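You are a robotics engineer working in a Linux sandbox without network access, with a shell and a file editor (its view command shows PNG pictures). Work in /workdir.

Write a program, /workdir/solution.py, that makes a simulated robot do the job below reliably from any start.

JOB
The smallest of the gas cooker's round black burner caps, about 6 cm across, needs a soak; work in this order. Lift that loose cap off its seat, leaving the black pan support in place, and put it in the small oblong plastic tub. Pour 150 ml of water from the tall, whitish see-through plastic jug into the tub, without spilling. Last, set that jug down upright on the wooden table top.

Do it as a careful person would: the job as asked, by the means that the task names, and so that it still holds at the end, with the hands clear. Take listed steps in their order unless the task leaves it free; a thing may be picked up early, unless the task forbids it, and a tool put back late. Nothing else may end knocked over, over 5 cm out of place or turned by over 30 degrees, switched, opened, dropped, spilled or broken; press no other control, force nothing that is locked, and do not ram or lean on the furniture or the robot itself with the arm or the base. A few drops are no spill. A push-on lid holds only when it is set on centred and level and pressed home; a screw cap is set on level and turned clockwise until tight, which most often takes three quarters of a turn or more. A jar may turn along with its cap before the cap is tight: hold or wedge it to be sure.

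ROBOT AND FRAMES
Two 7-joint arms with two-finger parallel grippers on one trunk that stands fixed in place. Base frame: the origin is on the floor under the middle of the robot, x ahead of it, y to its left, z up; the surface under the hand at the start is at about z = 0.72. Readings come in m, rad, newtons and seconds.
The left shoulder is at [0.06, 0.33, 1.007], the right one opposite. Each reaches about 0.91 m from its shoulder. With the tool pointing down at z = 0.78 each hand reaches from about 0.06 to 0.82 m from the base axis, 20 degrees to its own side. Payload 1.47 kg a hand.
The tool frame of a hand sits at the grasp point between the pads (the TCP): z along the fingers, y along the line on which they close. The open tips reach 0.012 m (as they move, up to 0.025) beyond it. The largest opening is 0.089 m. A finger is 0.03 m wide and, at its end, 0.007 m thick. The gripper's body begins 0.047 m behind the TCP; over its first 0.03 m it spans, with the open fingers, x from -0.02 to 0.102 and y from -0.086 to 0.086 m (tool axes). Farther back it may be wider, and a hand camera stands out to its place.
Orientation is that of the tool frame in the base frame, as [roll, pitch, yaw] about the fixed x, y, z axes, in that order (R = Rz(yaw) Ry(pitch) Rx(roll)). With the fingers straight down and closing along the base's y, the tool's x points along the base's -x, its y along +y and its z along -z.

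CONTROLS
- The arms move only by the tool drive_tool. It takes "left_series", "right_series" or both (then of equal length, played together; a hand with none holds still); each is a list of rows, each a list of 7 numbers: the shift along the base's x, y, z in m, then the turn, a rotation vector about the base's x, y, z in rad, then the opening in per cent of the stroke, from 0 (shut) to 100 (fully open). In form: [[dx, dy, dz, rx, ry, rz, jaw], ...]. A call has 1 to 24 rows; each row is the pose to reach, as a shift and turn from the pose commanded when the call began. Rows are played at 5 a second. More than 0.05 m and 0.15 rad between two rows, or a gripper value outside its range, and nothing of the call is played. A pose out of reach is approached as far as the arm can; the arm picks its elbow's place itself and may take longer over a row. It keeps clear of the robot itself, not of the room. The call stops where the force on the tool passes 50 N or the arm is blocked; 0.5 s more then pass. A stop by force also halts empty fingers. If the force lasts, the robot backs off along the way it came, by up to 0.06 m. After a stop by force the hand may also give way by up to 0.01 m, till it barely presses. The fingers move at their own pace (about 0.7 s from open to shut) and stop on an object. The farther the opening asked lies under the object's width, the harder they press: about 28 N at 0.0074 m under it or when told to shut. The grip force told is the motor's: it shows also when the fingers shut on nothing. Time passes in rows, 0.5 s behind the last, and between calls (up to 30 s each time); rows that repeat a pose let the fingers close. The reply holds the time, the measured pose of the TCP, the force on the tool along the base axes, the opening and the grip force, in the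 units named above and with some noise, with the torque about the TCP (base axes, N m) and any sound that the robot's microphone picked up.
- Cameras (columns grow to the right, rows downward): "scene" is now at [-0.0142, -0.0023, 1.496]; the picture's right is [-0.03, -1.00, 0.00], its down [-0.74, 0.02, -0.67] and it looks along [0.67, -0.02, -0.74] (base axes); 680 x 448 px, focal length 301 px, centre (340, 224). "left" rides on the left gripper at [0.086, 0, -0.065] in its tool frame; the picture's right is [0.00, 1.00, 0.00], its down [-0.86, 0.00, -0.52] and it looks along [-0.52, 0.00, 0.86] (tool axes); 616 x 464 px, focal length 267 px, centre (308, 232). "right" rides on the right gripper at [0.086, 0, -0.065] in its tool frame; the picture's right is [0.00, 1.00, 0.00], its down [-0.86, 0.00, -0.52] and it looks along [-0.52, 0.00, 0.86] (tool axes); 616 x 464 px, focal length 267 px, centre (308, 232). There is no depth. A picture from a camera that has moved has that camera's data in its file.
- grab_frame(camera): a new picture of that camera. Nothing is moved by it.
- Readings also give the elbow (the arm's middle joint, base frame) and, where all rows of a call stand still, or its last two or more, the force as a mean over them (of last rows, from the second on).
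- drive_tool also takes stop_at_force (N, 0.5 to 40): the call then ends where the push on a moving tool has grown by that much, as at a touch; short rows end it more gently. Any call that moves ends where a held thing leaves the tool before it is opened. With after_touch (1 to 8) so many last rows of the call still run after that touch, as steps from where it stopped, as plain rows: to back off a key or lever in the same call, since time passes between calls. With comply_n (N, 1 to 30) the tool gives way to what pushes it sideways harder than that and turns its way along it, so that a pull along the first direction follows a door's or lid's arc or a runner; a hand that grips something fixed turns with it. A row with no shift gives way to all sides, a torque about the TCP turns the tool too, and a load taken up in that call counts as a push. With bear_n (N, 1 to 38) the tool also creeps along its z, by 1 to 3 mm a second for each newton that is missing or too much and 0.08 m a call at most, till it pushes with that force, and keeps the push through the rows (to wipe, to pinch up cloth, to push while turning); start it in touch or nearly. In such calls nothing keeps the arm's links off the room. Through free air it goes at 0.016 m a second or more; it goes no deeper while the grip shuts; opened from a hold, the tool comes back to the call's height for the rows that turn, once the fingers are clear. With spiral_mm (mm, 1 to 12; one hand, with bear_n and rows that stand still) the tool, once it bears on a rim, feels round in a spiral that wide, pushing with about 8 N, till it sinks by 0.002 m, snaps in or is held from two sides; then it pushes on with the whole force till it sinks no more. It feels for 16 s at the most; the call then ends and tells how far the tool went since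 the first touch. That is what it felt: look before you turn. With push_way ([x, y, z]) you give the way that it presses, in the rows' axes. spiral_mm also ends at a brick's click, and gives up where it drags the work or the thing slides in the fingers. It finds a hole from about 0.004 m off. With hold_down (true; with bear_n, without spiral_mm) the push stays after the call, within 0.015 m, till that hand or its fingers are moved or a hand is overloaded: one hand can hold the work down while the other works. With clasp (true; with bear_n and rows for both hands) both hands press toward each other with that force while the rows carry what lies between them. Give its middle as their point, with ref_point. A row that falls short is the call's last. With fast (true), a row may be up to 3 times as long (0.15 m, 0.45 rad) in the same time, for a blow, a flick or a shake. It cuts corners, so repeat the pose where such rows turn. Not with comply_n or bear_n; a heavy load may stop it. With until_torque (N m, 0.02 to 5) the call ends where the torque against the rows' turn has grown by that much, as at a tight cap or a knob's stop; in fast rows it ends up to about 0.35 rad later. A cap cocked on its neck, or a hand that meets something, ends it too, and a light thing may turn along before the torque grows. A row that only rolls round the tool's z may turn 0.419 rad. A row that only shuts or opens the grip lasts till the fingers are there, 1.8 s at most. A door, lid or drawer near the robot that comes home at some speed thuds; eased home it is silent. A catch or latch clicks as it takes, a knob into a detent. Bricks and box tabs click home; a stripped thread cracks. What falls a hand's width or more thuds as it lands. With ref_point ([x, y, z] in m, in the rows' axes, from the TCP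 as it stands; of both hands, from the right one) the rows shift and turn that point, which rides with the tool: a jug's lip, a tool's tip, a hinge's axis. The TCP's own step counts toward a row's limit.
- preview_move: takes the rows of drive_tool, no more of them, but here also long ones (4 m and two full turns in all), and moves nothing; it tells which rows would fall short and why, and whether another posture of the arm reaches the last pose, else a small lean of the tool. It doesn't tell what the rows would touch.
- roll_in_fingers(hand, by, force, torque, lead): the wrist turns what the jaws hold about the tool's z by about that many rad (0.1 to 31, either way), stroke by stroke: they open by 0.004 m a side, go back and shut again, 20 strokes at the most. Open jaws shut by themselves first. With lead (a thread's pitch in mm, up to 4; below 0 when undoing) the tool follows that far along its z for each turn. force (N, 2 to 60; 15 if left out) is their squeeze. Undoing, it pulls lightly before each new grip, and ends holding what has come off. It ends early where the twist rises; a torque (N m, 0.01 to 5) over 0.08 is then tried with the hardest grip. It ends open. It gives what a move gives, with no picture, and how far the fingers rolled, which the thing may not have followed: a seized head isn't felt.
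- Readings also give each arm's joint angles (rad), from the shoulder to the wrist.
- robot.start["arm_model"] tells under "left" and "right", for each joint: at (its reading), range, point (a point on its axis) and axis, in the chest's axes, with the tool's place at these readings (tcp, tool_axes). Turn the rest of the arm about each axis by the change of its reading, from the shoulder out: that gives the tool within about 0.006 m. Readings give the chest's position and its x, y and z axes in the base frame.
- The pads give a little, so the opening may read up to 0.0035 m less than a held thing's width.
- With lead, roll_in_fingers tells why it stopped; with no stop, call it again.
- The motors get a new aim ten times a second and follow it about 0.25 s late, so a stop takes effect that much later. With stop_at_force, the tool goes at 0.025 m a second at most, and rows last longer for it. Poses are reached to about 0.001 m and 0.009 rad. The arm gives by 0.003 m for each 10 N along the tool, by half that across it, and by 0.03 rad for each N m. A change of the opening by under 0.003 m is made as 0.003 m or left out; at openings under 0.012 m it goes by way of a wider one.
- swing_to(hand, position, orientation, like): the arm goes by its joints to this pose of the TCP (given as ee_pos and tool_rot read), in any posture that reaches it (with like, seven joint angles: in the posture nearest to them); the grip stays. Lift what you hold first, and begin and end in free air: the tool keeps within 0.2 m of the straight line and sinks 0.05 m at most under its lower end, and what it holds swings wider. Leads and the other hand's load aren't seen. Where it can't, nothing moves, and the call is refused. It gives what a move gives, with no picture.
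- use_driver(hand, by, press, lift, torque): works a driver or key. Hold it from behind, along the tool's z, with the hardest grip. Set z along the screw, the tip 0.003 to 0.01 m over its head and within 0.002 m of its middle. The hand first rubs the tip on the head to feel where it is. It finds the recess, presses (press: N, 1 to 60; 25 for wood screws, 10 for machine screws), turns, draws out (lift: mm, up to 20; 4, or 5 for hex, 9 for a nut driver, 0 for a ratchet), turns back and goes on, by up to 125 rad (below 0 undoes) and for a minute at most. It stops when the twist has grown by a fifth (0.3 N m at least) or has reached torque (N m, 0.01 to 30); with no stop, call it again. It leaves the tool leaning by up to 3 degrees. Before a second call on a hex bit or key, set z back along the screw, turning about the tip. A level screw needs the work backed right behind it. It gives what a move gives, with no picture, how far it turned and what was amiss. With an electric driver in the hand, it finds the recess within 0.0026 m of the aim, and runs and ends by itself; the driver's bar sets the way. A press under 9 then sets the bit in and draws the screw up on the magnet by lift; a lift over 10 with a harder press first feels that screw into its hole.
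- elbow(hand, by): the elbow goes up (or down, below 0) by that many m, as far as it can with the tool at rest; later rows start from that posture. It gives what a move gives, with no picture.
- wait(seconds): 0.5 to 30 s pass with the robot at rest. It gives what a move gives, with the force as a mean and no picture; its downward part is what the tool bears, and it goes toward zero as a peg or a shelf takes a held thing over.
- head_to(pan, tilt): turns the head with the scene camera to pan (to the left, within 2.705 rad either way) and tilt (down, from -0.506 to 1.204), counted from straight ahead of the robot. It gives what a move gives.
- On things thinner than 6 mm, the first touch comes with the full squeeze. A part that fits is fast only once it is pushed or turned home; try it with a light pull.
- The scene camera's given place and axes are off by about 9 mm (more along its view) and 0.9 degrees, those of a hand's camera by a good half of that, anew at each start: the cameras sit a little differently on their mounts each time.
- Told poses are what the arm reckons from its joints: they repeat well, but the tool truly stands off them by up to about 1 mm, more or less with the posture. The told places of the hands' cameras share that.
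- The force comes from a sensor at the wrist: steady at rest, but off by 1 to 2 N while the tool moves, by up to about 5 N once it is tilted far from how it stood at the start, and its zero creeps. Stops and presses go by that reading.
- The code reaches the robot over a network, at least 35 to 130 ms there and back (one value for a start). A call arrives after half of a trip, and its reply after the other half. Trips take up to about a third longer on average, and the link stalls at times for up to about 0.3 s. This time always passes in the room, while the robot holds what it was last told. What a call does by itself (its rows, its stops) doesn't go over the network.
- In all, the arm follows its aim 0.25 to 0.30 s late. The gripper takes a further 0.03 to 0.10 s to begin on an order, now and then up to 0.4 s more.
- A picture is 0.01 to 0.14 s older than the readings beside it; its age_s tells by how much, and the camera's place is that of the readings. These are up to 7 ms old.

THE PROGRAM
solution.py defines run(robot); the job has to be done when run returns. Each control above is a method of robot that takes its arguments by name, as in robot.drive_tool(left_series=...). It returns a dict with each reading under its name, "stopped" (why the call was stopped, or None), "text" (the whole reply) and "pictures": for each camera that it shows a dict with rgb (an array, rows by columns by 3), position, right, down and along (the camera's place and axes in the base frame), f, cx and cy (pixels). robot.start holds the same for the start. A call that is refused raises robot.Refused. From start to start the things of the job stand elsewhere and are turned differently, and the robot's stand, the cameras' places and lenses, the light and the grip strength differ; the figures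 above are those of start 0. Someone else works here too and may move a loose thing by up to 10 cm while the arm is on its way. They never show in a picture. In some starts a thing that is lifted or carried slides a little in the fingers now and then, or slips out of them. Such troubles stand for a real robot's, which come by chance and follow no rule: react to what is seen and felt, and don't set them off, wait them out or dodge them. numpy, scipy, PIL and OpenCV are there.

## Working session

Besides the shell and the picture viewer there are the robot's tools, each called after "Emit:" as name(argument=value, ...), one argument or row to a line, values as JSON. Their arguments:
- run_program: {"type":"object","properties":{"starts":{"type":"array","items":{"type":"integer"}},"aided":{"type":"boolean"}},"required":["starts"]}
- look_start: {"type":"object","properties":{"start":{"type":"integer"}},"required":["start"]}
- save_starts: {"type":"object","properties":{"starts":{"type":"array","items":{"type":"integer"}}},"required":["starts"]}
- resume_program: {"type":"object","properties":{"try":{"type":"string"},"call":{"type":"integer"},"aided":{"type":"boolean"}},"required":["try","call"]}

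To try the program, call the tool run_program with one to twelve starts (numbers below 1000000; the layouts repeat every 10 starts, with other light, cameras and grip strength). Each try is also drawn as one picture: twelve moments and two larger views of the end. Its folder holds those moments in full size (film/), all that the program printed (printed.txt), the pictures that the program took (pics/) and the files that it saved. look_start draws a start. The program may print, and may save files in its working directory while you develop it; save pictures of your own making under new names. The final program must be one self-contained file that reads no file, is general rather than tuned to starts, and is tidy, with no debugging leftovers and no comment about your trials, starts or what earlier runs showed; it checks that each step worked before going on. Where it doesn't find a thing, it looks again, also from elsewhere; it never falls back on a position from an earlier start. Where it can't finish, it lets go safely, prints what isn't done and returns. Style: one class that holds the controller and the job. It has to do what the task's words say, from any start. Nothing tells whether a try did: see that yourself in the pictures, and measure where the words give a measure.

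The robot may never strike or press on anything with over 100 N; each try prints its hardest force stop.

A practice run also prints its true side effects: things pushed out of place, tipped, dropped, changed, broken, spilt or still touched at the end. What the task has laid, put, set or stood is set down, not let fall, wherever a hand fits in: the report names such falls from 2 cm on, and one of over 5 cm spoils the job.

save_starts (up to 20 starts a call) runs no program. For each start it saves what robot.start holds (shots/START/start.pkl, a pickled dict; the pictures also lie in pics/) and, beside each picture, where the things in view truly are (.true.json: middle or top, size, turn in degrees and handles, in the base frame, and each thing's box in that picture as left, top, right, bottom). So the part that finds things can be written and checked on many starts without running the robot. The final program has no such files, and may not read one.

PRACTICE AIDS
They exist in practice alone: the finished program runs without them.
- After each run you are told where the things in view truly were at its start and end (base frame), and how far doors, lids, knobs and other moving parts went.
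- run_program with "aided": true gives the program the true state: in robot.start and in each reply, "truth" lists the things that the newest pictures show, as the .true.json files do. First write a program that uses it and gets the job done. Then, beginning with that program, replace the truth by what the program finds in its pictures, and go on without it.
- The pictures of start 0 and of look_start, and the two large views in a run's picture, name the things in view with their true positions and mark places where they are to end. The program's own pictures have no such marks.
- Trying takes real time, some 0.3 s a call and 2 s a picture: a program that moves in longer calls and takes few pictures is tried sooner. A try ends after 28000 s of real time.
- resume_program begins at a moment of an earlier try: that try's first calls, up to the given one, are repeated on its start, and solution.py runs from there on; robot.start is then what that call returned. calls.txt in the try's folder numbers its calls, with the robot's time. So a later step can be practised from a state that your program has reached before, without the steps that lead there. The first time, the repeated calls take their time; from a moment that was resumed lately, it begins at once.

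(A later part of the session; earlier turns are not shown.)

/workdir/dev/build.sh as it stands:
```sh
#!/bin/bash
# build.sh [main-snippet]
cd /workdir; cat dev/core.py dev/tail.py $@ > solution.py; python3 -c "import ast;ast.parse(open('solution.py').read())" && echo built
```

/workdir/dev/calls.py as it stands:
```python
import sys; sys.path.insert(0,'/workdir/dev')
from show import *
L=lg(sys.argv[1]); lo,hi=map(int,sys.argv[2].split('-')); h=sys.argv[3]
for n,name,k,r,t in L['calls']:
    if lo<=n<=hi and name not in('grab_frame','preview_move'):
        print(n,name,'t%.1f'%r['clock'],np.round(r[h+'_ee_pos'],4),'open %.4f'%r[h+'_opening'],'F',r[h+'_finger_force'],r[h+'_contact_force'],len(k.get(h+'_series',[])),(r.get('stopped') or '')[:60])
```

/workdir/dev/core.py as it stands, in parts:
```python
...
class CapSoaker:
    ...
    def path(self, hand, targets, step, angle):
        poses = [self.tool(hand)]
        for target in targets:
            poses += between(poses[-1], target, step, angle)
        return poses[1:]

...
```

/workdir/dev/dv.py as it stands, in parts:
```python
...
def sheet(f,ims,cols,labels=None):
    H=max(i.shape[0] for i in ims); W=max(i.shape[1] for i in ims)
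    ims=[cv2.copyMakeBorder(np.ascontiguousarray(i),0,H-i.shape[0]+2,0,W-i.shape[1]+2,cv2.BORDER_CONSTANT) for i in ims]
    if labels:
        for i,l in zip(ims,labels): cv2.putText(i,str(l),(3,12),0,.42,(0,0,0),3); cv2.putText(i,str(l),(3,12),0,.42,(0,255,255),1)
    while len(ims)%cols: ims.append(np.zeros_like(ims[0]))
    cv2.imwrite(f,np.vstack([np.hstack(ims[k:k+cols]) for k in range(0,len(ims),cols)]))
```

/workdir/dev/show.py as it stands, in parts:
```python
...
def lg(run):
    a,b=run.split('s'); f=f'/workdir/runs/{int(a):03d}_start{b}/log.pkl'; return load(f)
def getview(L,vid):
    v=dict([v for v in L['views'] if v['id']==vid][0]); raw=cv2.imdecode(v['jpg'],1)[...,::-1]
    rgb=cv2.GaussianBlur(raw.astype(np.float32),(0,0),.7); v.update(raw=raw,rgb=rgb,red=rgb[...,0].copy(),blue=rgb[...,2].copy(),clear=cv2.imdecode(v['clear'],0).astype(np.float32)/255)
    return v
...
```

View /workdir/runs/018_start107/film.png

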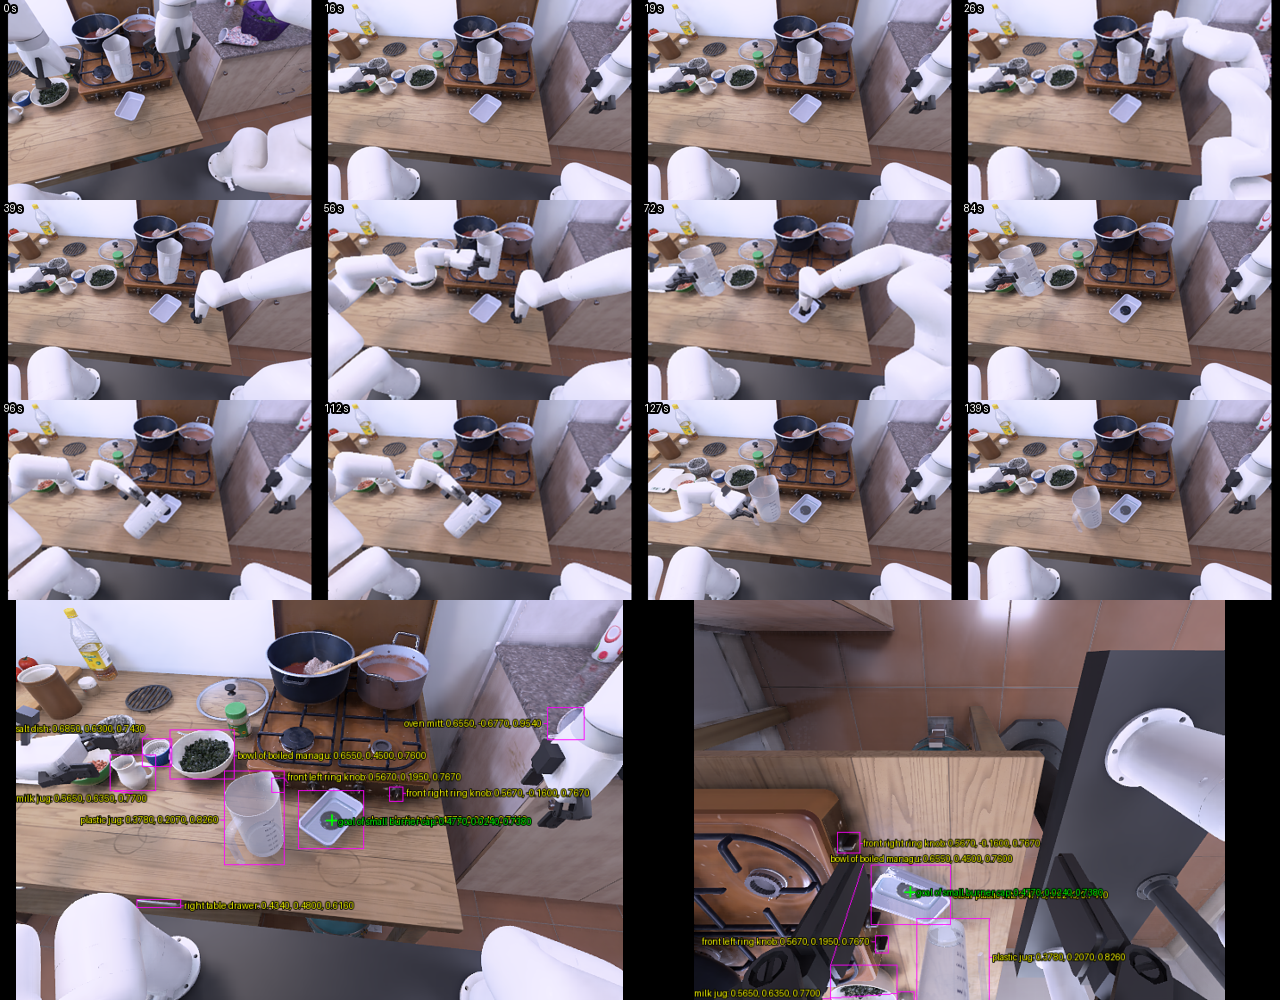

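```bash
cd /workdir && ls runs/018_start107 runs/018_start107/pics | head -80; cut -c1-220 runs/018_start107/calls.txt | sed -n 60,116p
```

```text
runs/018_start107:
calls.txt
film
film.png
pics
printed.txt
solution.py

runs/018_start107/pics:
000_left.json
000_left.png
000_right.json
000_right.png
000_scene.json
000_scene.png
006_left.json
006_left.png
011_right.json
011_right.png
012_scene.json
012_scene.png
013_left.json
013_left.png
014_right.json
014_right.png
016_scene.json
016_scene.png
017_scene.json
017_scene.png
018_scene.json
018_scene.png
019_right.json
019_right.png
020_scene.json
020_scene.png
021_scene.json
021_scene.png
022_scene.json
022_scene.png
025_right.json
025_right.png
028_right.json
028_right.png
037_scene.json
037_scene.png
038_scene.json
038_scene.png
040_left.json
040_left.png
042_left.json
042_left.png
045_left.json
045_left.png
054_left.json
054_left.png
061_scene.json
061_scene.png
062_right.json
062_right.png
074_scene.json
074_scene.png
075_right.json
075_right.png
076_scene.json
076_scene.png
077_left.json
077_left.png
078_scene.json
078_scene.png
079_right.json
079_right.png
084_left.json
084_left.png
085_scene.json
085_scene.png
086_right.json
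086_right.png
089_left.json
089_left.png
090_left.json
60 80.2 s drive_tool
61 81.6 s drive_tool
62 83.1 s swing_to
63 83.2 s grab_frame
64 83.3 s grab_frame
65 83.4 s grab_frame
66 83.5 s grab_frame
67 83.6 s grab_frame
68 83.7 s grab_frame
69 83.9 s preview_move
70 86.5 s drive_tool
71 88.9 s drive_tool
72 89.0 s grab_frame
73 89.1 s grab_frame
74 89.2 s grab_frame
75 91.3 s drive_tool
76 93.4 s wait
77 93.5 s grab_frame
78 93.6 s grab_frame
79 95.8 s drive_tool
80 95.9 s grab_frame
81 96.0 s grab_frame
82 96.1 s grab_frame
83 100.0 s drive_tool
84 104.9 s wait
85 107.6 s drive_tool
86 109.7 s wait
87 109.7 s grab_frame
88 109.9 s grab_frame
89 112.3 s drive_tool
90 112.4 s grab_frame
91 112.5 s grab_frame
92 112.6 s grab_frame
93 115.5 s drive_tool
94 118.2 s drive_tool
95 120.3 s wait
96 120.3 s grab_frame
97 120.5 s grab_frame
98 120.6 s grab_frame
99 120.7 s grab_frame
100 120.8 s grab_frame
101 121.0 s grab_frame
102 123.4 s drive_tool
103 123.5 s preview_move
104 126.7 s drive_tool
105 126.8 s grab_frame
106 126.9 s grab_frame
107 127.0 s grab_frame
108 128.4 s drive_tool
109 131.2 s drive_tool
110 132.2 s drive_tool
111 134.6 s drive_tool
112 136.9 s drive_tool
113 138.2 s drive_tool
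114 139.0 s swing_to
115 139.2 s grab_frame
116 139.3 s grab_frame
```

```bash
cd /workdir && dev/build.sh && cat dev/t_vol.py dev/show.py
```

```text
built
import re,glob,sys,numpy as np
D=[]
for f in sorted(sum([glob.glob(f'/workdir/runs/{r}_*/dev.txt') for r in sys.argv[1:]],[])):
    rows=[];seen=None;exp=None
    for l in open(f):
        m=re.search(r'WATER view \S+ seen (\S+)',l)
        if m: seen=m.group(1)!='None'
        m=re.search(r'< dispense +expected (\S+)',l)
        if m: exp=float(m.group(1))
        m=re.search(r'< read_water +volume (\S+) tare (\S+) poured (\S+) crest (\S+)',l)
        if m: rows.append((*map(float,m.groups()),seen,exp))
    if len(rows)>1:
        print(f[14:25],' | '.join('%.0f%s(e%s) t%.0f'%(r[0],'' if r[4] else '?','%.0f'%r[5] if r[5] else '',r[1]) for r in rows),'poured',rows[-1][2])
        if rows[0][4] and rows[1][4]: D.append((rows[0][0]-rows[1][0],rows[0][1]-rows[1][1]))
D=np.array(D); print(len(D),'vision %.1f weight minus vision %.1f +- %.1f (sd %.1f)'%(D[:,0].mean(),D[:,1].mean(),D[:,1].std()/len(D)**.5,D[:,1].std()))
# show.py out cols scale run:viewid[:crop] ... ; draws the fitted outlines on logged views
from dv import *; import core; from core import *
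_C={}
def load(run):
    if run not in _C: _C[run]=pickle.load(open(glob.glob(f'/workdir/runs/{run}*/log.pkl')[0] if '/' not in run else run,'rb'))
    return _C[run]
def lg(run):
    a,b=run.split('s'); f=f'/workdir/runs/{int(a):03d}_start{b}/log.pkl'; return load(f)
def getview(L,vid):
    v=dict([v for v in L['views'] if v['id']==vid][0]); raw=cv2.imdecode(v['jpg'],1)[...,::-1]
    rgb=cv2.GaussianBlur(raw.astype(np.float32),(0,0),.7); v.update(raw=raw,rgb=rgb,red=rgb[...,0].copy(),blue=rgb[...,2].copy(),clear=cv2.imdecode(v['clear'],0).astype(np.float32)/255)
    return v
def toolof(st,h): return pose(st[h+'_ee_pos'],Rotation.from_euler('xyz',st[h+'_tool_rot']).as_matrix())
SH=dict(cap=CAP,tub=TUB,jug=JUG)
def overlay(L,vid,sc=1,crop=False):
    v=getview(L,vid); im=cv2.resize(np.ascontiguousarray(v['raw'][...,::-1]),None,fx=sc,fy=sc,interpolation=cv2.INTER_CUBIC if sc>1 else cv2.INTER_AREA)
    m=cv2.resize(v['clear'],im.shape[1::-1],interpolation=cv2.INTER_NEAREST).astype(np.uint8)
    cv2.drawContours(im,cv2.findContours(m,cv2.RETR_LIST,cv2.CHAIN_APPROX_NONE)[0],-1,(255,0,255),1)
    for e in L['events']:
        if e[0]=='fit' and vid in e[2]:
            sh=SH.get(e[1]); vv=v
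            if sh is None:
                h=v['camera']; sh=dict(parts=finger_boxes(min(v['state'][h+'_opening'],STROKE),FINGER)); vv=dict(v,pose=np.linalg.inv(toolof(v['state'],h))@v['pose'])
            p,n=outline(vv,sh,e[3][0],5/sc)
            for q in (project(vv,moved(e[3][0],p))+.5)*sc-.5:
                if abs(q).max()<5000: cv2.circle(im,tuple(int(x*8) for x in q),7,(0,255,0),-1,cv2.LINE_AA,3)
        if e[0]=='water' and vid==e[1] and e[3] is not None:
            jug=e[2]; lv=np.arange(.004,.17,.0001); l=np.interp(e[3],[water(tilt_of(jug),0,x) for x in lv],lv)
            a=np.linspace(0,2*np.pi,60); up=jug[2,:3]; z=l-(jug_radius(l)-.0043)*(up[0]*np.cos(a)+up[1]*np.sin(a))/up[2]; r=jug_radius(z)-.0043
            for q in (project(v,moved(jug,np.c_[r*np.cos(a),r*np.sin(a),z]))+.5)*sc-.5: cv2.circle(im,tuple(int(x*8) for x in q),7,(0,0,255),-1,cv2.LINE_AA,3)
    return im
if __name__=='__main__':
    out,cols,sc=sys.argv[1],int(sys.argv[2]),float(sys.argv[3]); ims=[];labs=[]
    for a in sys.argv[4:]:
        run,ids=a.split(':'); L=lg(run); al=[v['id'] for v in L['views']]
        for k in ids.split(','):
            if '-' in k: lo,hi=map(int,k.split('-')); sel=[i for i in al if lo<=int(i.split('_')[0])<=hi]
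            elif k in('left','right','scene'): sel=[i for i in al if i.endswith(k)]
            elif k=='water': sel=[e[1] for e in L['events'] if e[0]=='water']
            else: sel=[i for i in al if i.split('_')[0]==k]
            for i in sel: ims.append(overlay(L,i,sc)); labs.append(run+' '+i)
    sheet(out,ims,cols,labs)
```

Emit:
run_program(
  starts=[107,106],
  aided=true,
)

```text
start 107: the program ran to its end; ended at 177 s after 144 calls; force stops 0; side effects: none; picture: runs/019_start107/film.png
truly, at the start (base frame, m): small burner cap middle [0.701, -0.112, 0.83], turned 180.0 degrees; clear plastic tub middle [0.477, 0.024, 0.741], turned -122.0 degrees; plastic jug middle [0.62, 0.027, 0.937], turned -4.0 degrees; front left ring knob middle [0.567, 0.195, 0.767], turned to 0.0 degrees (shut 0.0, open 160.0); back left ring knob middle [0.567, 0.085, 0.767], turned to 0.0 degrees (shut 0.0, open 160.0); large burner cap middle [0.708, 0.151, 0.83], turned 180.0 degrees; front right ring knob middle [0.567, -0.16, 0.767], turned to 0.0 degrees (shut 0.0, open 160.0); back right ring knob middle [0.567, -0.05, 0.767], turned to 0.0 degrees (shut 0.0, open 160.0)
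truly, at the end (base frame, m): clear plastic tub middle [0.478, 0.024, 0.741], turned -122.0 degrees; plastic jug middle [0.379, 0.208, 0.826], turned -19.0 degrees; milk jug middle [0.565, 0.635, 0.77], turned -80.0 degrees; front right ring knob middle [0.567, -0.16, 0.767], turned to 0.0 degrees (shut 0.0, open 160.0); bowl of boiled managu middle [0.655, 0.45, 0.76], turned 180.0 degrees; right table drawer middle [0.434, 0.48, 0.616], slid to -0.0 (shut 0.0, open 0.32); oven mitt middle [0.655, -0.677, 0.954]; front left ring knob middle [0.567, 0.195, 0.767], turned to 0.0 degrees (shut 0.0, open 160.0); salt dish middle [0.685, 0.63, 0.743], turned 180.0 degrees
truly, parts that move: front left ring knob turns from 0 (shut) to 160 (open) degrees: 0 at the start, 0 to 0 on the way, 0 at the end; back left ring knob turns from 0 (shut) to 160 (open) degrees: 0 at the start, 0 to 0 on the way, 0 at the end; front right ring knob turns from 0 (shut) to 160 (open) degrees: 0 at the start, 0 to 0 on the way, 0 at the end; back right ring knob turns from 0 (shut) to 160 (open) degrees: 0 at the start, 0 to 0 on the way, 0 at the end; right table drawer slides from 0 (shut) to 320 (open) mm: -0 at the start, -0 to -0 on the way, -0 at the end
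[  31.6] STOPPED 29 drive_tool stopped in row 6 (right hand): the held thing left the tool; the commanded pose is now the measured one [0.5, -0.1, 0.1
Trouble in putting the cap in the tub: the right arm was stopped: stopped in row 6 (right hand): the held thing left the tool; the commanded pose is now the measured one
[  80.4] < take_jug  END volume 367.3037716615697 opening 0.0156
[ 106.5] < take_jug  END volume 367.3037716615697 opening 0.0156
[ 169.3] END set-down weight 327.2 volume 192.7
Done: the cap soaks in 168 ml and the jug stands on the table.
[ 176.4] END real 397 s cpu 7 mem 158

start 106: the program ran to its end; ended at 294 s after 223 calls; force stops 0; side effects: none; picture: runs/019_start106/film.png
truly, at the start (base frame, m): small burner cap middle [0.751, -0.062, 0.83], turned 180.0 degrees; clear plastic tub middle [0.494, 0.083, 0.741], turned 45.0 degrees; plastic jug middle [0.67, 0.077, 0.937], turned -4.0 degrees; oven mitt middle [0.706, -0.627, 0.954]; back left ring knob middle [0.617, 0.135, 0.767], turned to 0.0 degrees (shut 0.0, open 160.0)
truly, at the end (base frame, m): clear plastic tub middle [0.494, 0.083, 0.741], turned 45.0 degrees; plastic jug middle [0.332, 0.223, 0.826], turned -39.0 degrees; milk jug middle [0.615, 0.685, 0.77], turned -80.0 degrees; bowl of boiled managu middle [0.705, 0.5, 0.76], turned 180.0 degrees; right table drawer middle [0.484, 0.53, 0.616], slid to -0.0 (shut 0.0, open 0.32); front left ring knob middle [0.617, 0.245, 0.767], turned to 0.0 degrees (shut 0.0, open 160.0); oven mitt middle [0.706, -0.627, 0.954]; front right ring knob middle [0.617, -0.11, 0.767], turned to 0.0 degrees (shut 0.0, open 160.0)
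truly, parts that move: back left ring knob turns from 0 (shut) to 160 (open) degrees: 0 at the start, 0 to 0 on the way, 0 at the end; right table drawer slides from 0 (shut) to 320 (open) mm: -0 at the start, -0 to -0 on the way, -0 at the end; front left ring knob turns from 0 (shut) to 160 (open) degrees: 0 at the start, 0 to 0 on the way, 0 at the end; front right ring knob turns from 0 (shut) to 160 (open) degrees: 0 at the start, 0 to 0 on the way, 0 at the end; back right ring knob turns from 0 (shut) to 160 (open) degrees: 0 at the start, 0 to 0 on the way, 0 at the end
[  31.4] STOPPED 31 drive_tool stopped in row 10 (right hand): the held thing left the tool; the commanded pose is now the measured one [2.5, 0.8, 1.6
Trouble in putting the cap in the tub: the right arm was stopped: stopped in row 10 (right hand): the held thing left the tool; the commanded pose is now the measured one
[  66.6] < take_jug  END volume 306.14169215086645 opening 0.0155
[  96.9] STOPPED 79 drive_tool stopped in row 8 (right hand): the held thing left the tool; the commanded pose is now the measured one [2.0, 0.6, -2.8
Trouble in putting the cap in the tub: the right arm was stopped: stopped in row 8 (right hand): the held thing left the tool; the commanded pose is now the measured one
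[ 126.9] STOPPED 100 drive_tool stopped in row 8 (right hand): the held thing left the tool; the commanded pose is now the measured one [1.7, 0.6, -2.
Trouble in putting the cap in the tub: the right arm was stopped: stopped in row 8 (right hand): the held thing left the tool; the commanded pose is now the measured one
Trouble in putting the cap in the tub: the fingers met something beside the cap
[ 228.3] < take_jug  END volume 306.14169215086645 opening 0.0155
[ 286.8] END set-down weight 332.8 volume 166.8
Done: the cap soaks in 148 ml and the jug stands on the table.
[ 294.1] END real 682 s cpu 15 mem 190
```

```bash
cd /workdir && python3 dev/t_vol.py 019; grep -E "WATER|read_water|dispense|watch_jug|take_jug" runs/019_start107/dev.txt | grep -v "> " | cut -c1-200
```

```text
019_start10 315(e) t-160 | 189(e185) t-172 | 167(e165) t-170 poured 147.8
019_start10 361(e) t157 | 250?(e233) t173 | 193?(e212) t154 poured 168.5
1 vision 125.8 weight minus vision 11.9 +- 0.0 (sd 0.0)
[  80.4] < watch_jug  in hand [-2.  -0.   1.7] rpy [-1.   1.1  1.4] open 0.0156
[  80.4] < take_jug  END volume 367.3037716615697 opening 0.0156
[ 106.5] < watch_jug  in hand [-1.4 -0.1  0.6] rpy [-0.5  1.1  0.9] open 0.0156
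[ 106.5] < take_jug  END volume 367.3037716615697 opening 0.0156
[ 112.4] < watch_jug  in hand [-1.2 -0.   0.4] rpy [-0.3  1.2  0.8] open 0.0156
[ 117.0] < watch_jug  in hand [-1.2  0.   0.2] rpy [-0.1  0.9  1.1] open 0.0156
[ 117.0]    WATER view 94_left seen None window 277..457 free None
[ 117.0]    WATER view 94_left seen None window 277..457 free None
[ 117.0]    WATER view 94_left seen 361.20307647307266 window 277..457 free 361.20307647307266
[ 117.0] < read_water  volume 361.2 tare 156.6 poured 0.0 crest 0.00
[ 120.0] < watch_jug  in hand [-1.1 -0.3 -0.1] rpy [-0.3  1.   0.1] open 0.0156
[ 129.2] < dispense  expected 233.4
[ 133.9] < watch_jug  in hand [-0.7 -0.5 -6.4] rpy [-0.5  1.  -1.9] open 0.0156
[ 133.9]    WATER view 106_left seen None window 205..295 free None
[ 133.9]    WATER view 106_left seen None window 205..295 free None
[ 133.9]    WATER view 106_left seen None window 205..295 free None
[ 133.9]    WATER view 106_left seen None window 205..295 free None
[ 133.9]    WATER view 106_left seen None window 205..295 free None
[ 133.9] < read_water  volume 249.9 tare 173.1 poured 111.3 crest 0.57
[ 137.4] < watch_jug  in hand [-1.  -0.5 -6. ] rpy [-0.6  0.9 -1.9] open 0.0156
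[ 144.3] < dispense  expected 212.0
[ 148.9] < watch_jug  in hand [-0.6 -0.6 -6.8] rpy [-0.2  0.9 -2.2] open 0.0156
[ 148.9]    WATER view 120_left seen None window 148..238 free None
[ 148.9]    WATER view 120_left seen None window 148..238 free None
[ 148.9]    WATER view 120_left seen None window 148..238 free None
[ 148.9]    WATER view 120_left seen None window 148..238 free None
[ 148.9]    WATER view 120_left seen None window 148..238 free None
[ 148.9] < read_water  volume 192.7 tare 153.9 poured 168.5 crest -0.13
[ 155.6] < watch_jug  in hand [-1.4 -0.4 -5. ] rpy [-1.   1.1 -1.2] open 0.0156
```

```bash
cd /workdir && grep -vE "search|fit |roll_toward|park|clear_jug" runs/019_start106/dev.txt | cut -c1-210 | sed -n 10,150p
```

```text
[  14.8] < find_tub True (0.4932 0.0748 0.7202 y44.2 t0.0) cap [ 0.751 -0.062  0.83 ] y180.0 t0 tub [0.494 0.083 0.741] y45.0 t0 jug [0.67  0.077 0.937] y-4.0 t0
[  14.8] > cap_in_tub call 18
[  14.8] < cap_in_tub False 
[  14.8]    sight cap 20_scene (0.7527 -0.0685 0.8250 y-2.4 t-0.0)
[  14.8] > take_cap call 20
[  14.8] > approach_cap call 20 right
[  14.8]    sight jug 21_scene (0.6862 0.0695 0.8310 y-1.8 t-0.0)
[  21.1] > refine_cap call 24 0.11
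[  21.1] < refine_cap  (0.7503 -0.0601 0.8251 y-0.0 t-0.0) cap [ 0.751 -0.062  0.83 ] y180.0 t0 tub [0.494  tool [ 0.7374 -0.1082  0.9352]
[  21.1] < approach_cap  
[  21.1] > hover call 24 right
[  23.0] < hover  
[  23.0] > refine_cap call 26 0.05
[  23.0] < refine_cap  (0.7509 -0.0616 0.8266 y-0.0 t-0.0) cap [ 0.751 -0.062  0.83 ] y180.0 t0 tub [0.494  tool [ 0.7499 -0.0593  0.8901]
[  23.0] > close_on_cap call 26 right
[  24.3] > feel call 27 right (0.7497 -0.0621 0.8361 y135.2 t-176.6)
[  27.7] < feel False 
[  31.4] STOPPED 31 drive_tool stopped in row 10 (right hand): the held thing left the tool; the commanded pose is now the measured one [2.5, 0.8, 1.6] [0.2, -0.1, 0.2]
[  34.4] ! close_on_cap RuntimeError('the right arm was stopped: stopped in row 10 (right hand): the held thing left the tool; the commanded pose is now the measured one') L[ 0.95 -1.14 -1.67  2.05  0.35  1.58 
[  34.4] ! take_cap RuntimeError('the right arm was stopped: stopped in row 10 (right hand): the held thing left the tool; the commanded pose is now the measured one') L[ 0.95 -1.14 -1.67  2.05  0.35  1.58 -1.7
[  34.4] ! cap_into_tub RuntimeError('the right arm was stopped: stopped in row 10 (right hand): the held thing left the tool; the commanded pose is now the measured one') L[ 0.95 -1.14 -1.67  2.05  0.35  1.58 
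[  34.4] > cap_into_tub call 31
[  41.1] > find_tub call 34
[  41.1]    sight tub 37_scene (0.4932 0.0748 0.7202 y45.2 t0.0)
[  41.1] < find_tub True (0.4932 0.0748 0.7202 y44.2 t0.0) cap [ 0.688 -0.012  0.824] y-26.0 t155 tub [0.494 0.083 0.741] y45.0 t0 jug [0.67  0.077 0.937] y-4.0 t0
[  42.7] > take_cap call 39
[  42.7] > approach_cap call 39 right
[  42.7]    sight jug 40_scene (0.6861 0.0694 0.8310 y-3.6 t-0.0)
[  48.1] > refine_cap call 43 0.11
[  48.1] < refine_cap  (0.6842 -0.0063 0.8108 y-0.0 t-0.0) cap [ 0.688 -0.012  0.824] y-26.0 t155 tub [0.49 tool [ 0.7359 -0.0998  0.9356]
[  48.1] < approach_cap  
[  48.1] > hover call 43 right
[  48.1] > take_jug call 43
[  48.1]    sight jug 44_scene (0.6861 0.0694 0.8310 y-0.7 t-0.0)
[  58.4] > feel call 52 left (0.5850 0.0896 0.9856 y85.2 t-90.0)
[  61.3] < feel False 
[  66.6] > watch_jug call 56
[  66.6] < watch_jug  in hand [-0.8 -0.4 -0.6] rpy [-0.5  1.7  0.4] open 0.0155
[  66.6] < take_jug  END volume 306.14169215086645 opening 0.0155
[  66.6] > carry_jug call 57 (0.4600 0.5000 0.8700 y11.5 t8.6)
[  72.4] < carry_jug  L[ 0.95 -1.2  -1.64  2.05  0.3   1.57 -1.68] R[ 0.16  0.86  0.32  0.94 -0.26  1.23  1.17]
[  73.9] < hover  
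[  73.9] > refine_cap call 61 0.05
[  73.9] < refine_cap  (0.6901 -0.0123 0.8177 y-0.0 t-0.0) cap [ 0.69  -0.013  0.824] y-26.0 t156 tub [0.49 tool [ 0.6839 -0.0066  0.8857]
[  73.9] > hover call 61 right
[  75.3] < hover  
[  75.3] > refine_cap call 63 0.05
[  75.3] < refine_cap  (0.6899 -0.0118 0.8172 y-0.0 t-0.0) cap [ 0.69  -0.013  0.824] y-26.0 t156 tub [0.49 tool [ 0.6897 -0.012   0.8861]
[  75.3] > slide_cap call 63 right
[  78.7] > feel call 65 right (0.6887 -0.0124 0.8324 y135.0 t-179.1)
[  78.7] touch 66 drive_tool stopped in row 9 (right hand): the [2.2, 0.5, -2.4] [0.5, -0.4, 0.5]
[  81.1] < feel True 
[  84.0] < slide_cap  (0.7004 -0.0054 0.8060 y-0.0 t-0.0) cap [ 0.696 -0.013  0.811] y-25.0 t180 tub [0.49 tool [ 0.6999 -0.006   0.8857]
[  84.0] > hover call 68 right
[  86.1] < hover  
[  86.1] > refine_cap call 71 0.05
[  86.1] < refine_cap  (0.6939 -0.0120 0.8042 y-0.0 t-0.0) cap [ 0.696 -0.013  0.811] y-25.0 t180 tub [0.49 tool [ 0.7002 -0.0054  0.8851]
[  86.1] > hover call 71 right
[  87.8] < hover  
[  87.8] > refine_cap call 73 0.05
[  87.8] < refine_cap  (0.6940 -0.0119 0.8041 y-0.0 t-0.0) cap [ 0.696 -0.013  0.811] y-25.0 t180 tub [0.49 tool [ 0.6937 -0.0121  0.8858]
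[  87.8] > close_on_cap call 73 right
[  89.1] > feel call 74 right (0.6938 -0.0120 0.8140 y-180.0 t-179.1)
[  91.9] touch 76 drive_tool stopped in row 9 (right hand): the [2.2, 0.8, -2.8] [0.3, -0.2, 0.1]
[  94.2] < feel True 
[  96.9] STOPPED 79 drive_tool stopped in row 8 (right hand): the held thing left the tool; the commanded pose is now the measured one [2.0, 0.6, -2.8] [-0.2, -0.5, 0.0]
[  99.1] ! close_on_cap RuntimeError('the right arm was stopped: stopped in row 8 (right hand): the held thing left the tool; the commanded pose is now the measured one') L[ 0.95 -1.2  -1.64  2.05  0.3   1.57 -
[  99.1] ! take_cap RuntimeError('the right arm was stopped: stopped in row 8 (right hand): the held thing left the tool; the commanded pose is now the measured one') L[ 0.95 -1.2  -1.64  2.05  0.3   1.57 -1.68
[  99.1] ! cap_into_tub RuntimeError('the right arm was stopped: stopped in row 8 (right hand): the held thing left the tool; the commanded pose is now the measured one') L[ 0.95 -1.2  -1.64  2.05  0.3   1.57 -
[  99.1] > cap_into_tub call 79
[ 107.8] > find_tub call 83
[ 107.8]    sight tub 86_scene (0.4933 0.0749 0.7202 y45.2 t0.0)
[ 107.8] < find_tub True (0.4932 0.0748 0.7202 y44.2 t0.0) cap [ 0.696 -0.006  0.811] y-29.0 t180 tub [0.494 0.083 0.741] y45.0 t0 jug [0.458 0.502 0.975] y10.0 t9
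[ 109.5] > take_cap call 88
[ 109.5] > approach_cap call 88 right
[ 114.7] > refine_cap call 91 0.11
[ 114.7] < refine_cap  (0.6939 -0.0024 0.8030 y-0.0 t-0.0) cap [ 0.696 -0.006  0.811] y-29.0 t180 tub [0.49 tool [ 0.735  -0.1008  0.9365]
[ 114.7] < approach_cap  
[ 114.7] > hover call 91 right
[ 118.0] < hover  
[ 118.0] > refine_cap call 94 0.05
[ 118.0] < refine_cap  (0.6946 -0.0051 0.8044 y-0.0 t-0.0) cap [ 0.696 -0.006  0.811] y-29.0 t180 tub [0.49 tool [ 0.6933 -0.0024  0.8861]
[ 118.0] > close_on_cap call 94 right
[ 119.3] > feel call 95 right (0.6942 -0.0053 0.8140 y174.0 t-178.5)
[ 122.1] touch 97 drive_tool stopped in row 9 (right hand): the [1.8, 0.6, -2.2] [-0.3, -0.6, 0.7]
[ 124.5] < feel True 
[ 126.9] STOPPED 100 drive_tool stopped in row 8 (right hand): the held thing left the tool; the commanded pose is now the measured one [1.7, 0.6, -2.5] [-0.2, -0.5, 0.1]
[ 128.8] ! close_on_cap RuntimeError('the right arm was stopped: stopped in row 8 (right hand): the held thing left the tool; the commanded pose is now the measured one') L[ 0.95 -1.2  -1.64  2.05  0.3   1.56 -
[ 128.8] ! take_cap RuntimeError('the right arm was stopped: stopped in row 8 (right hand): the held thing left the tool; the commanded pose is now the measured one') L[ 0.95 -1.2  -1.64  2.05  0.3   1.56 -1.68
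[ 128.8] ! cap_into_tub RuntimeError('the right arm was stopped: stopped in row 8 (right hand): the held thing left the tool; the commanded pose is now the measured one') L[ 0.95 -1.2  -1.64  2.05  0.3   1.56 -
[ 128.8] > cap_into_tub call 100
[ 137.5] > find_tub call 104
[ 137.5]    sight tub 107_scene (0.4933 0.0749 0.7202 y45.1 t0.0)
[ 137.5] < find_tub True (0.4932 0.0748 0.7202 y44.2 t0.0) cap [0.697 0.005 0.811] y-31.0 t180 tub [0.494 0.083 0.741] y45.0 t0 jug [0.458 0.502 0.975] y10.0 t9
[ 139.1] > take_cap call 109
[ 139.1] > approach_cap call 109 right
[ 144.3] > refine_cap call 112 0.11
[ 144.3] < refine_cap  (0.6945 0.0076 0.8038 y-0.0 t-0.0) cap [0.697 0.005 0.811] y-31.0 t180 tub [0.494 0 tool [ 0.7354 -0.0996  0.935 ]
[ 144.3] < approach_cap  
[ 144.3] > hover call 112 right
[ 146.5] < hover  
[ 146.5] > refine_cap call 114 0.05
[ 146.5] < refine_cap  (0.6960 0.0055 0.8051 y-0.0 t-0.0) cap [0.697 0.005 0.811] y-31.0 t180 tub [0.494 0 tool [0.6943 0.0075 0.8859]
[ 146.5] > slide_cap call 114 right
[ 149.6] > feel call 116 right (0.6947 0.0048 0.8203 y135.0 t-179.1)
[ 149.6] touch 117 drive_tool stopped in row 13 (right hand): th [1.7, 0.2, -2.3] [0.2, -0.2, 0.5]
[ 152.9] < feel True 
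[ 155.6] < slide_cap  (0.7004 -0.0054 0.8060 y-0.0 t-0.0) cap [ 0.7   -0.006  0.811] y-31.0 t180 tub [0.49 tool [ 0.6996 -0.0056  0.8823]
[ 155.6] > hover call 119 right
[ 157.6] < hover  
[ 157.6] > refine_cap call 122 0.05
[ 157.6] < refine_cap  (0.6989 -0.0047 0.8044 y-0.0 t-0.0) cap [ 0.7   -0.006  0.811] y-31.0 t180 tub [0.49 tool [ 0.7007 -0.005   0.8868]
[ 157.6] > close_on_cap call 122 right
[ 158.9] > feel call 123 right (0.6984 -0.0050 0.8140 y174.0 t-177.7)
[ 161.7] touch 125 drive_tool stopped in row 8 (right hand): the [2.0, 0.3, -2.2] [-0.6, 0.4, 0.8]
[ 163.9] < feel True 
[ 165.7] ! close_on_cap RuntimeError('the fingers met something beside the cap') L[ 0.95 -1.2  -1.64  2.05  0.3   1.56 -1.68] R[ 0.35  1.06  0.34  0.65 -0.3   1.42  0.66]
[ 165.7] ! take_cap RuntimeError('the fingers met something beside the cap') L[ 0.95 -1.2  -1.64  2.05  0.3   1.56 -1.68] R[ 0.35  1.06  0.34  0.65 -0.3   1.42  0.66]
[ 165.7] ! cap_into_tub RuntimeError('the fingers met something beside the cap') L[ 0.95 -1.2  -1.64  2.05  0.3   1.56 -1.68] R[ 0.35  1.06  0.34  0.65 -0.3   1.42  0.66]
[ 165.7] > cap_into_tub call 126
[ 174.1] > find_tub call 130
[ 174.1]    sight tub 133_scene (0.4932 0.0749 0.7202 y45.2 t0.0)
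[ 174.1] < find_tub True (0.4932 0.0748 0.7202 y44.2 t0.0) cap [ 0.7   -0.006  0.811] y-31.0 t180 tub [0.494 0.083 0.741] y45.0 t0 jug [0.458 0.502 0.975] y10.0 t9
[ 174.1] > cap_in_tub call 133
[ 174.1] < cap_in_tub False 
[ 175.8] > take_cap call 136
[ 175.8] > approach_cap call 136 right
[ 181.0] > refine_cap call 139 0.11
[ 181.0] < refine_cap  (0.6978 -0.0022 0.8030 y-0.0 t-0.0) cap [ 0.7   -0.006  0.811] y-31.0 t180 tub [0.49 tool [ 0.7359 -0.1004  0.9347]
[ 181.0] < approach_cap  
[ 181.0] > hover call 139 right
[ 184.5] < hover  
[ 184.5] > refine_cap call 142 0.05
[ 184.5] < refine_cap  (0.6990 -0.0051 0.8043 y-0.0 t-0.0) cap [ 0.7   -0.006  0.811] y-31.0 t180 tub [0.49 tool [ 0.6972 -0.0021  0.8858]
[ 184.5] > close_on_cap call 142 right
[ 186.1] > feel call 143 right (0.6984 -0.0054 0.8140 y171.0 t-177.8)
[ 188.9] touch 145 drive_tool stopped in row 9 (right hand): the [2.0, 0.4, -2.8] [-0.4, -0.5, 0.8]
[ 191.2] < feel True 
[ 201.4] < close_on_cap  (0.6990 -0.0051 0.8043 y-0.0 t-0.0) cap [ 0.471 -0.041  0.776] y-112.0 t178 tub [0.4 tool [ 0.4707 -0.0402  0.7931]
[ 201.4] < take_cap  L[ 0.95 -1.2  -1.64  2.05  0.3   1.56 -1.68] R[ 0.43  0.37  0.19  2.11 -0.12  0.67  2.27]
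[ 201.4] > deliver_cap call 150
```

```bash
cd /workdir && python3 dev/show.py dev/m.png 3 1 19s107:94,106,120 && python3 dev/calls.py 19s106 74-79 right; python3 dev/calls.py 19s106 95-100 right;  python3 dev/calls.py 19s106 143-150 right; python3 dev/t_vol.py 008 009 010 011 012 013 014 015 016 2>/dev/null | tail -60
```

```text
74 drive_tool t89.1 [ 0.6941 -0.0117  0.8754] open 0.0736 F 0.0 [0.3, -0.1, -0.1] 2 
75 drive_tool t91.9 [ 0.6944 -0.0122  0.8433] open 0.0736 F 0.0 [0.3, -0.2, 0.0] 11 
76 drive_tool t94.2 [ 0.6942 -0.0121  0.8237] open 0.0741 F 0.2 [0.3, -0.2, 0.1] 10 stopped in row 9 (right hand): the force on the tool changed
77 drive_tool t95.2 [ 0.6942 -0.0122  0.8258] open 0.0736 F 0.0 [-0.1, -0.1, -0.4] 2 
78 drive_tool t96.9 [ 0.6939 -0.0124  0.8267] open 0.0636 F 26.0 [-0.4, 1.2, 2.4] 1 
79 drive_tool t99.1 [ 0.6935 -0.012   0.8805] open 0.0036 F 3.6 [-0.2, -0.5, 0.0] 8 stopped in row 8 (right hand): the held thing left the tool;
95 drive_tool t119.3 [ 0.6944 -0.0059  0.8742] open 0.0736 F 0.1 [0.1, -0.3, 0.1] 2 
96 drive_tool t122.1 [ 0.695  -0.0055  0.8434] open 0.0736 F 0.1 [0.0, -0.4, 0.0] 11 
97 drive_tool t124.5 [ 0.6945 -0.0048  0.8243] open 0.0741 F 0.2 [-0.3, -0.6, 0.7] 10 stopped in row 9 (right hand): the force on the tool changed
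98 drive_tool t125.4 [ 0.6945 -0.0046  0.8264] open 0.0736 F 0.0 [0.1, -0.3, 0.2] 2 
99 drive_tool t126.9 [ 0.6944 -0.0047  0.8274] open 0.0636 F 26.0 [0.1, 0.6, 2.1] 1 
100 drive_tool t128.8 [ 0.6944 -0.0051  0.88  ] open 0.0392 F 3.3 [-0.2, -0.5, 0.1] 8 stopped in row 8 (right hand): the held thing left the tool;
143 drive_tool t186.1 [ 0.6986 -0.0055  0.8749] open 0.0741 F 0.1 [-0.2, -0.1, -0.1] 3 
144 drive_tool t188.9 [ 0.6985 -0.0052  0.8428] open 0.0741 F 0.0 [-0.4, -0.2, -0.2] 11 
145 drive_tool t191.2 [ 0.6991 -0.0049  0.8251] open 0.0741 F 0.2 [-0.4, -0.5, 0.8] 10 stopped in row 9 (right hand): the force on the tool changed
146 drive_tool t192.2 [ 0.6991 -0.005   0.828 ] open 0.0741 F 0.0 [0.0, -0.1, 0.0] 2 
147 drive_tool t193.6 [ 0.6993 -0.0048  0.8281] open 0.0636 F 25.5 [0.3, -0.2, 2.2] 1 
148 drive_tool t195.8 [ 0.698  -0.0045  0.8802] open 0.0636 F 25.2 [0.0, -0.4, -0.8] 8 
149 drive_tool t198.6 [ 0.6993 -0.0054  0.8807] open 0.0636 F 25.8 [0.1, -0.1, -0.5] 11 
150 drive_tool t201.4 [ 0.4707 -0.0402  0.7931] open 0.0636 F 26.2 [-0.2, -0.1, -0.3] 11 
009_start4/ 310(e) t103 | 180(e180) t126 | 162(e161) t126 poured 147.2
009_start5/ 360(e) t172 | 232(e232) t149 | 215(e213) t173 | 212(e213) t156 poured 148.0
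009_start6/ 340(e) t141 | 205(e202) t138 | 189(e191) t138 poured 151.6
009_start7/ 417(e) t279 | 282(e288) t270 | 262(e265) t287 poured 155.3
009_start8/ 360(e) t-117 | 228(e231) t-100 | 220(e220) t-96 | 216(e215) t-92 | 211(e212) t-105 poured 148.3
009_start9/ 407(e) t172 | 287(e278) t176 | 260(e258) t148 poured 146.2
010_start3/ 381(e) t167 | 247(e253) t119 | 238(e238) t151 | 233(e234) t141 poured 147.6
013_start30 344(e) t87 | 220(e216) t90 | 194(e195) t84 poured 150.4
013_start31 407(e) t151 | 281(e278) t144 | 262(e262) t139 | 254(e255) t145 poured 152.6
013_start33 405(e) t166 | 289?(e280) t175 | 254(e257) t157 poured 150.9
013_start34 417(e) t410 | 294(e288) t428 | 262(e268) t399 poured 155.1
013_start35 396(e) t71 | 274(e269) t88 | 254(e247) t78 | 243(e248) t88 poured 153.5
013_start36 330(e) t164 | 193(e201) t180 | 180(e181) t191 poured 150.3
013_start37 421(e) t127 | 294(e293) t94 | 287(e278) t107 | 278(e278) t77 | 267(e271) t105 poured 153.5
013_start38 354(e) t94 | 228(e227) t106 | 216(e216) t89 | 208(e207) t88 poured 146.1
013_start39 330(e) t185 | 192?(e202) t176 | 195(e181) t162 | 182(e181) t126 poured 148.7
016_start32 377(e) t134 | 249(e250) t146 | 231(e229) t109 | 230(e228) t147 poured 147.5
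016_start38 354(e) t99 | 228(e226) t82 | 202(e203) t72 poured 152.3
016_start39 316?(e) t167 | 202(e190) t163 | 170?(e175) t158 poured 154.8
016_start40 422(e) t231 | 294(e294) t233 | 274(e274) t204 poured 148.5
016_start42 422(e) t80 | 299(e294) t72 | 269(e275) t87 poured 153.6
016_start44 403(e) t-6 | 276(e275) t10 | 257(e259) t-40 poured 146.1
016_start45 393(e) t175 | 264(e265) t165 | 244(e244) t197 poured 148.3
016_start46 347(e) t161 | 206(e217) t164 | 200(e202) t198 poured 147.1
016_start47 354(e) t142 | 233(e224) t154 | 207(e206) t125 poured 147.5
016_start49 363(e) t153 | 233(e235) t155 | 234(e235) t160 | 222(e223) t164 | 216(e216) t157 poured 147.2
23 vision 128.3 weight minus vision 0.2 +- 3.6 (sd 17.4)
```

View /workdir/dev/m.png

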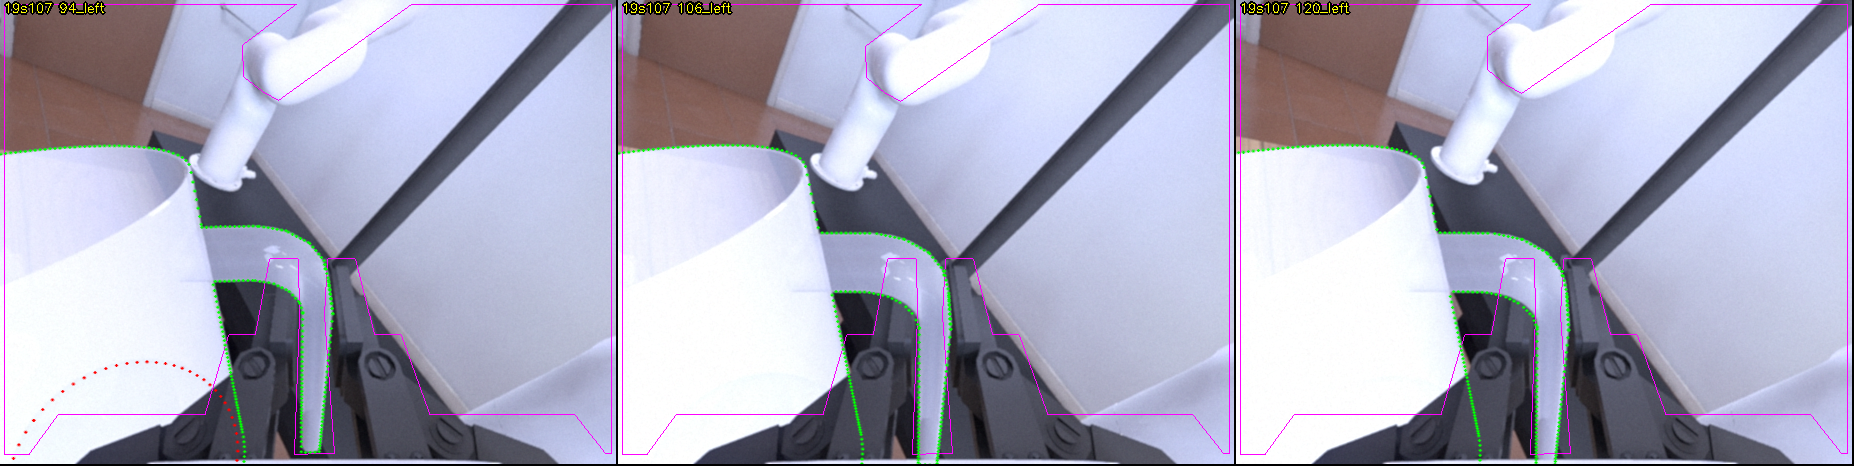

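```bash
cd /workdir && cat > dev/t_sat.py <<'EOF'
import sys; sys.path.insert(0,'dev')
from show import *
L=lg('19s107')
ids=[v['id'] for v in L['views'] if v['camera']=='left']; print(ids)
ims=[];labs=[]
for grp in ([94,95,96,97],[106,107,108,109,110,111],[120,121,122,123,124,125]):
    vs=[getview(L,'%d_left'%i) for i in grp if '%d_left'%i in ids]
    m=np.mean([v['raw'].astype(np.float32) for v in vs],0)
    print(len(vs),m[330:420,40:200].mean((0,1)),m[330:420,40:200].std((0,1)),(vs[0]['raw'][330:420,40:200]==255).mean((0,1)))
    m=cv2.GaussianBlur(m,(0,0),1)
    for c in range(3):
        g=np.clip((m[200:,:300,c]-240)*17,0,255).astype(np.uint8); ims.append(cv2.resize(np.dstack([g]*3),None,fx=1.5,fy=1.5)); labs.append('%d ch%d'%(grp[0],c))
sheet('dev/m.png',ims,3,labs)
EOF
python3 dev/t_sat.py
```

```text
['0_left', '5_left', '11_left', '52_left', '54_left', '56_left', '63_left', '83_left', '89_left', '94_left', '95_left', '96_left', '97_left', '99_left', '106_left', '107_left', '108_left', '109_left', '110_left', '111_left', '113_left', '120_left', '121_left', '122_left', '123_left', '124_left', '125_left', '131_left', '143_left']
4 [244.138  247.2861 250.8159] [26.0086 26.2844 24.2998] [0.0005 0.0647 0.6043]
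6 [242.8082 245.56   250.8418] [25.6828 25.8721 24.266 ] [0.2997 0.497  0.604 ]
6 [244.7049 247.4097 250.8713] [25.8911 26.0849 24.1798] [0.5316 0.5985 0.6086]
```

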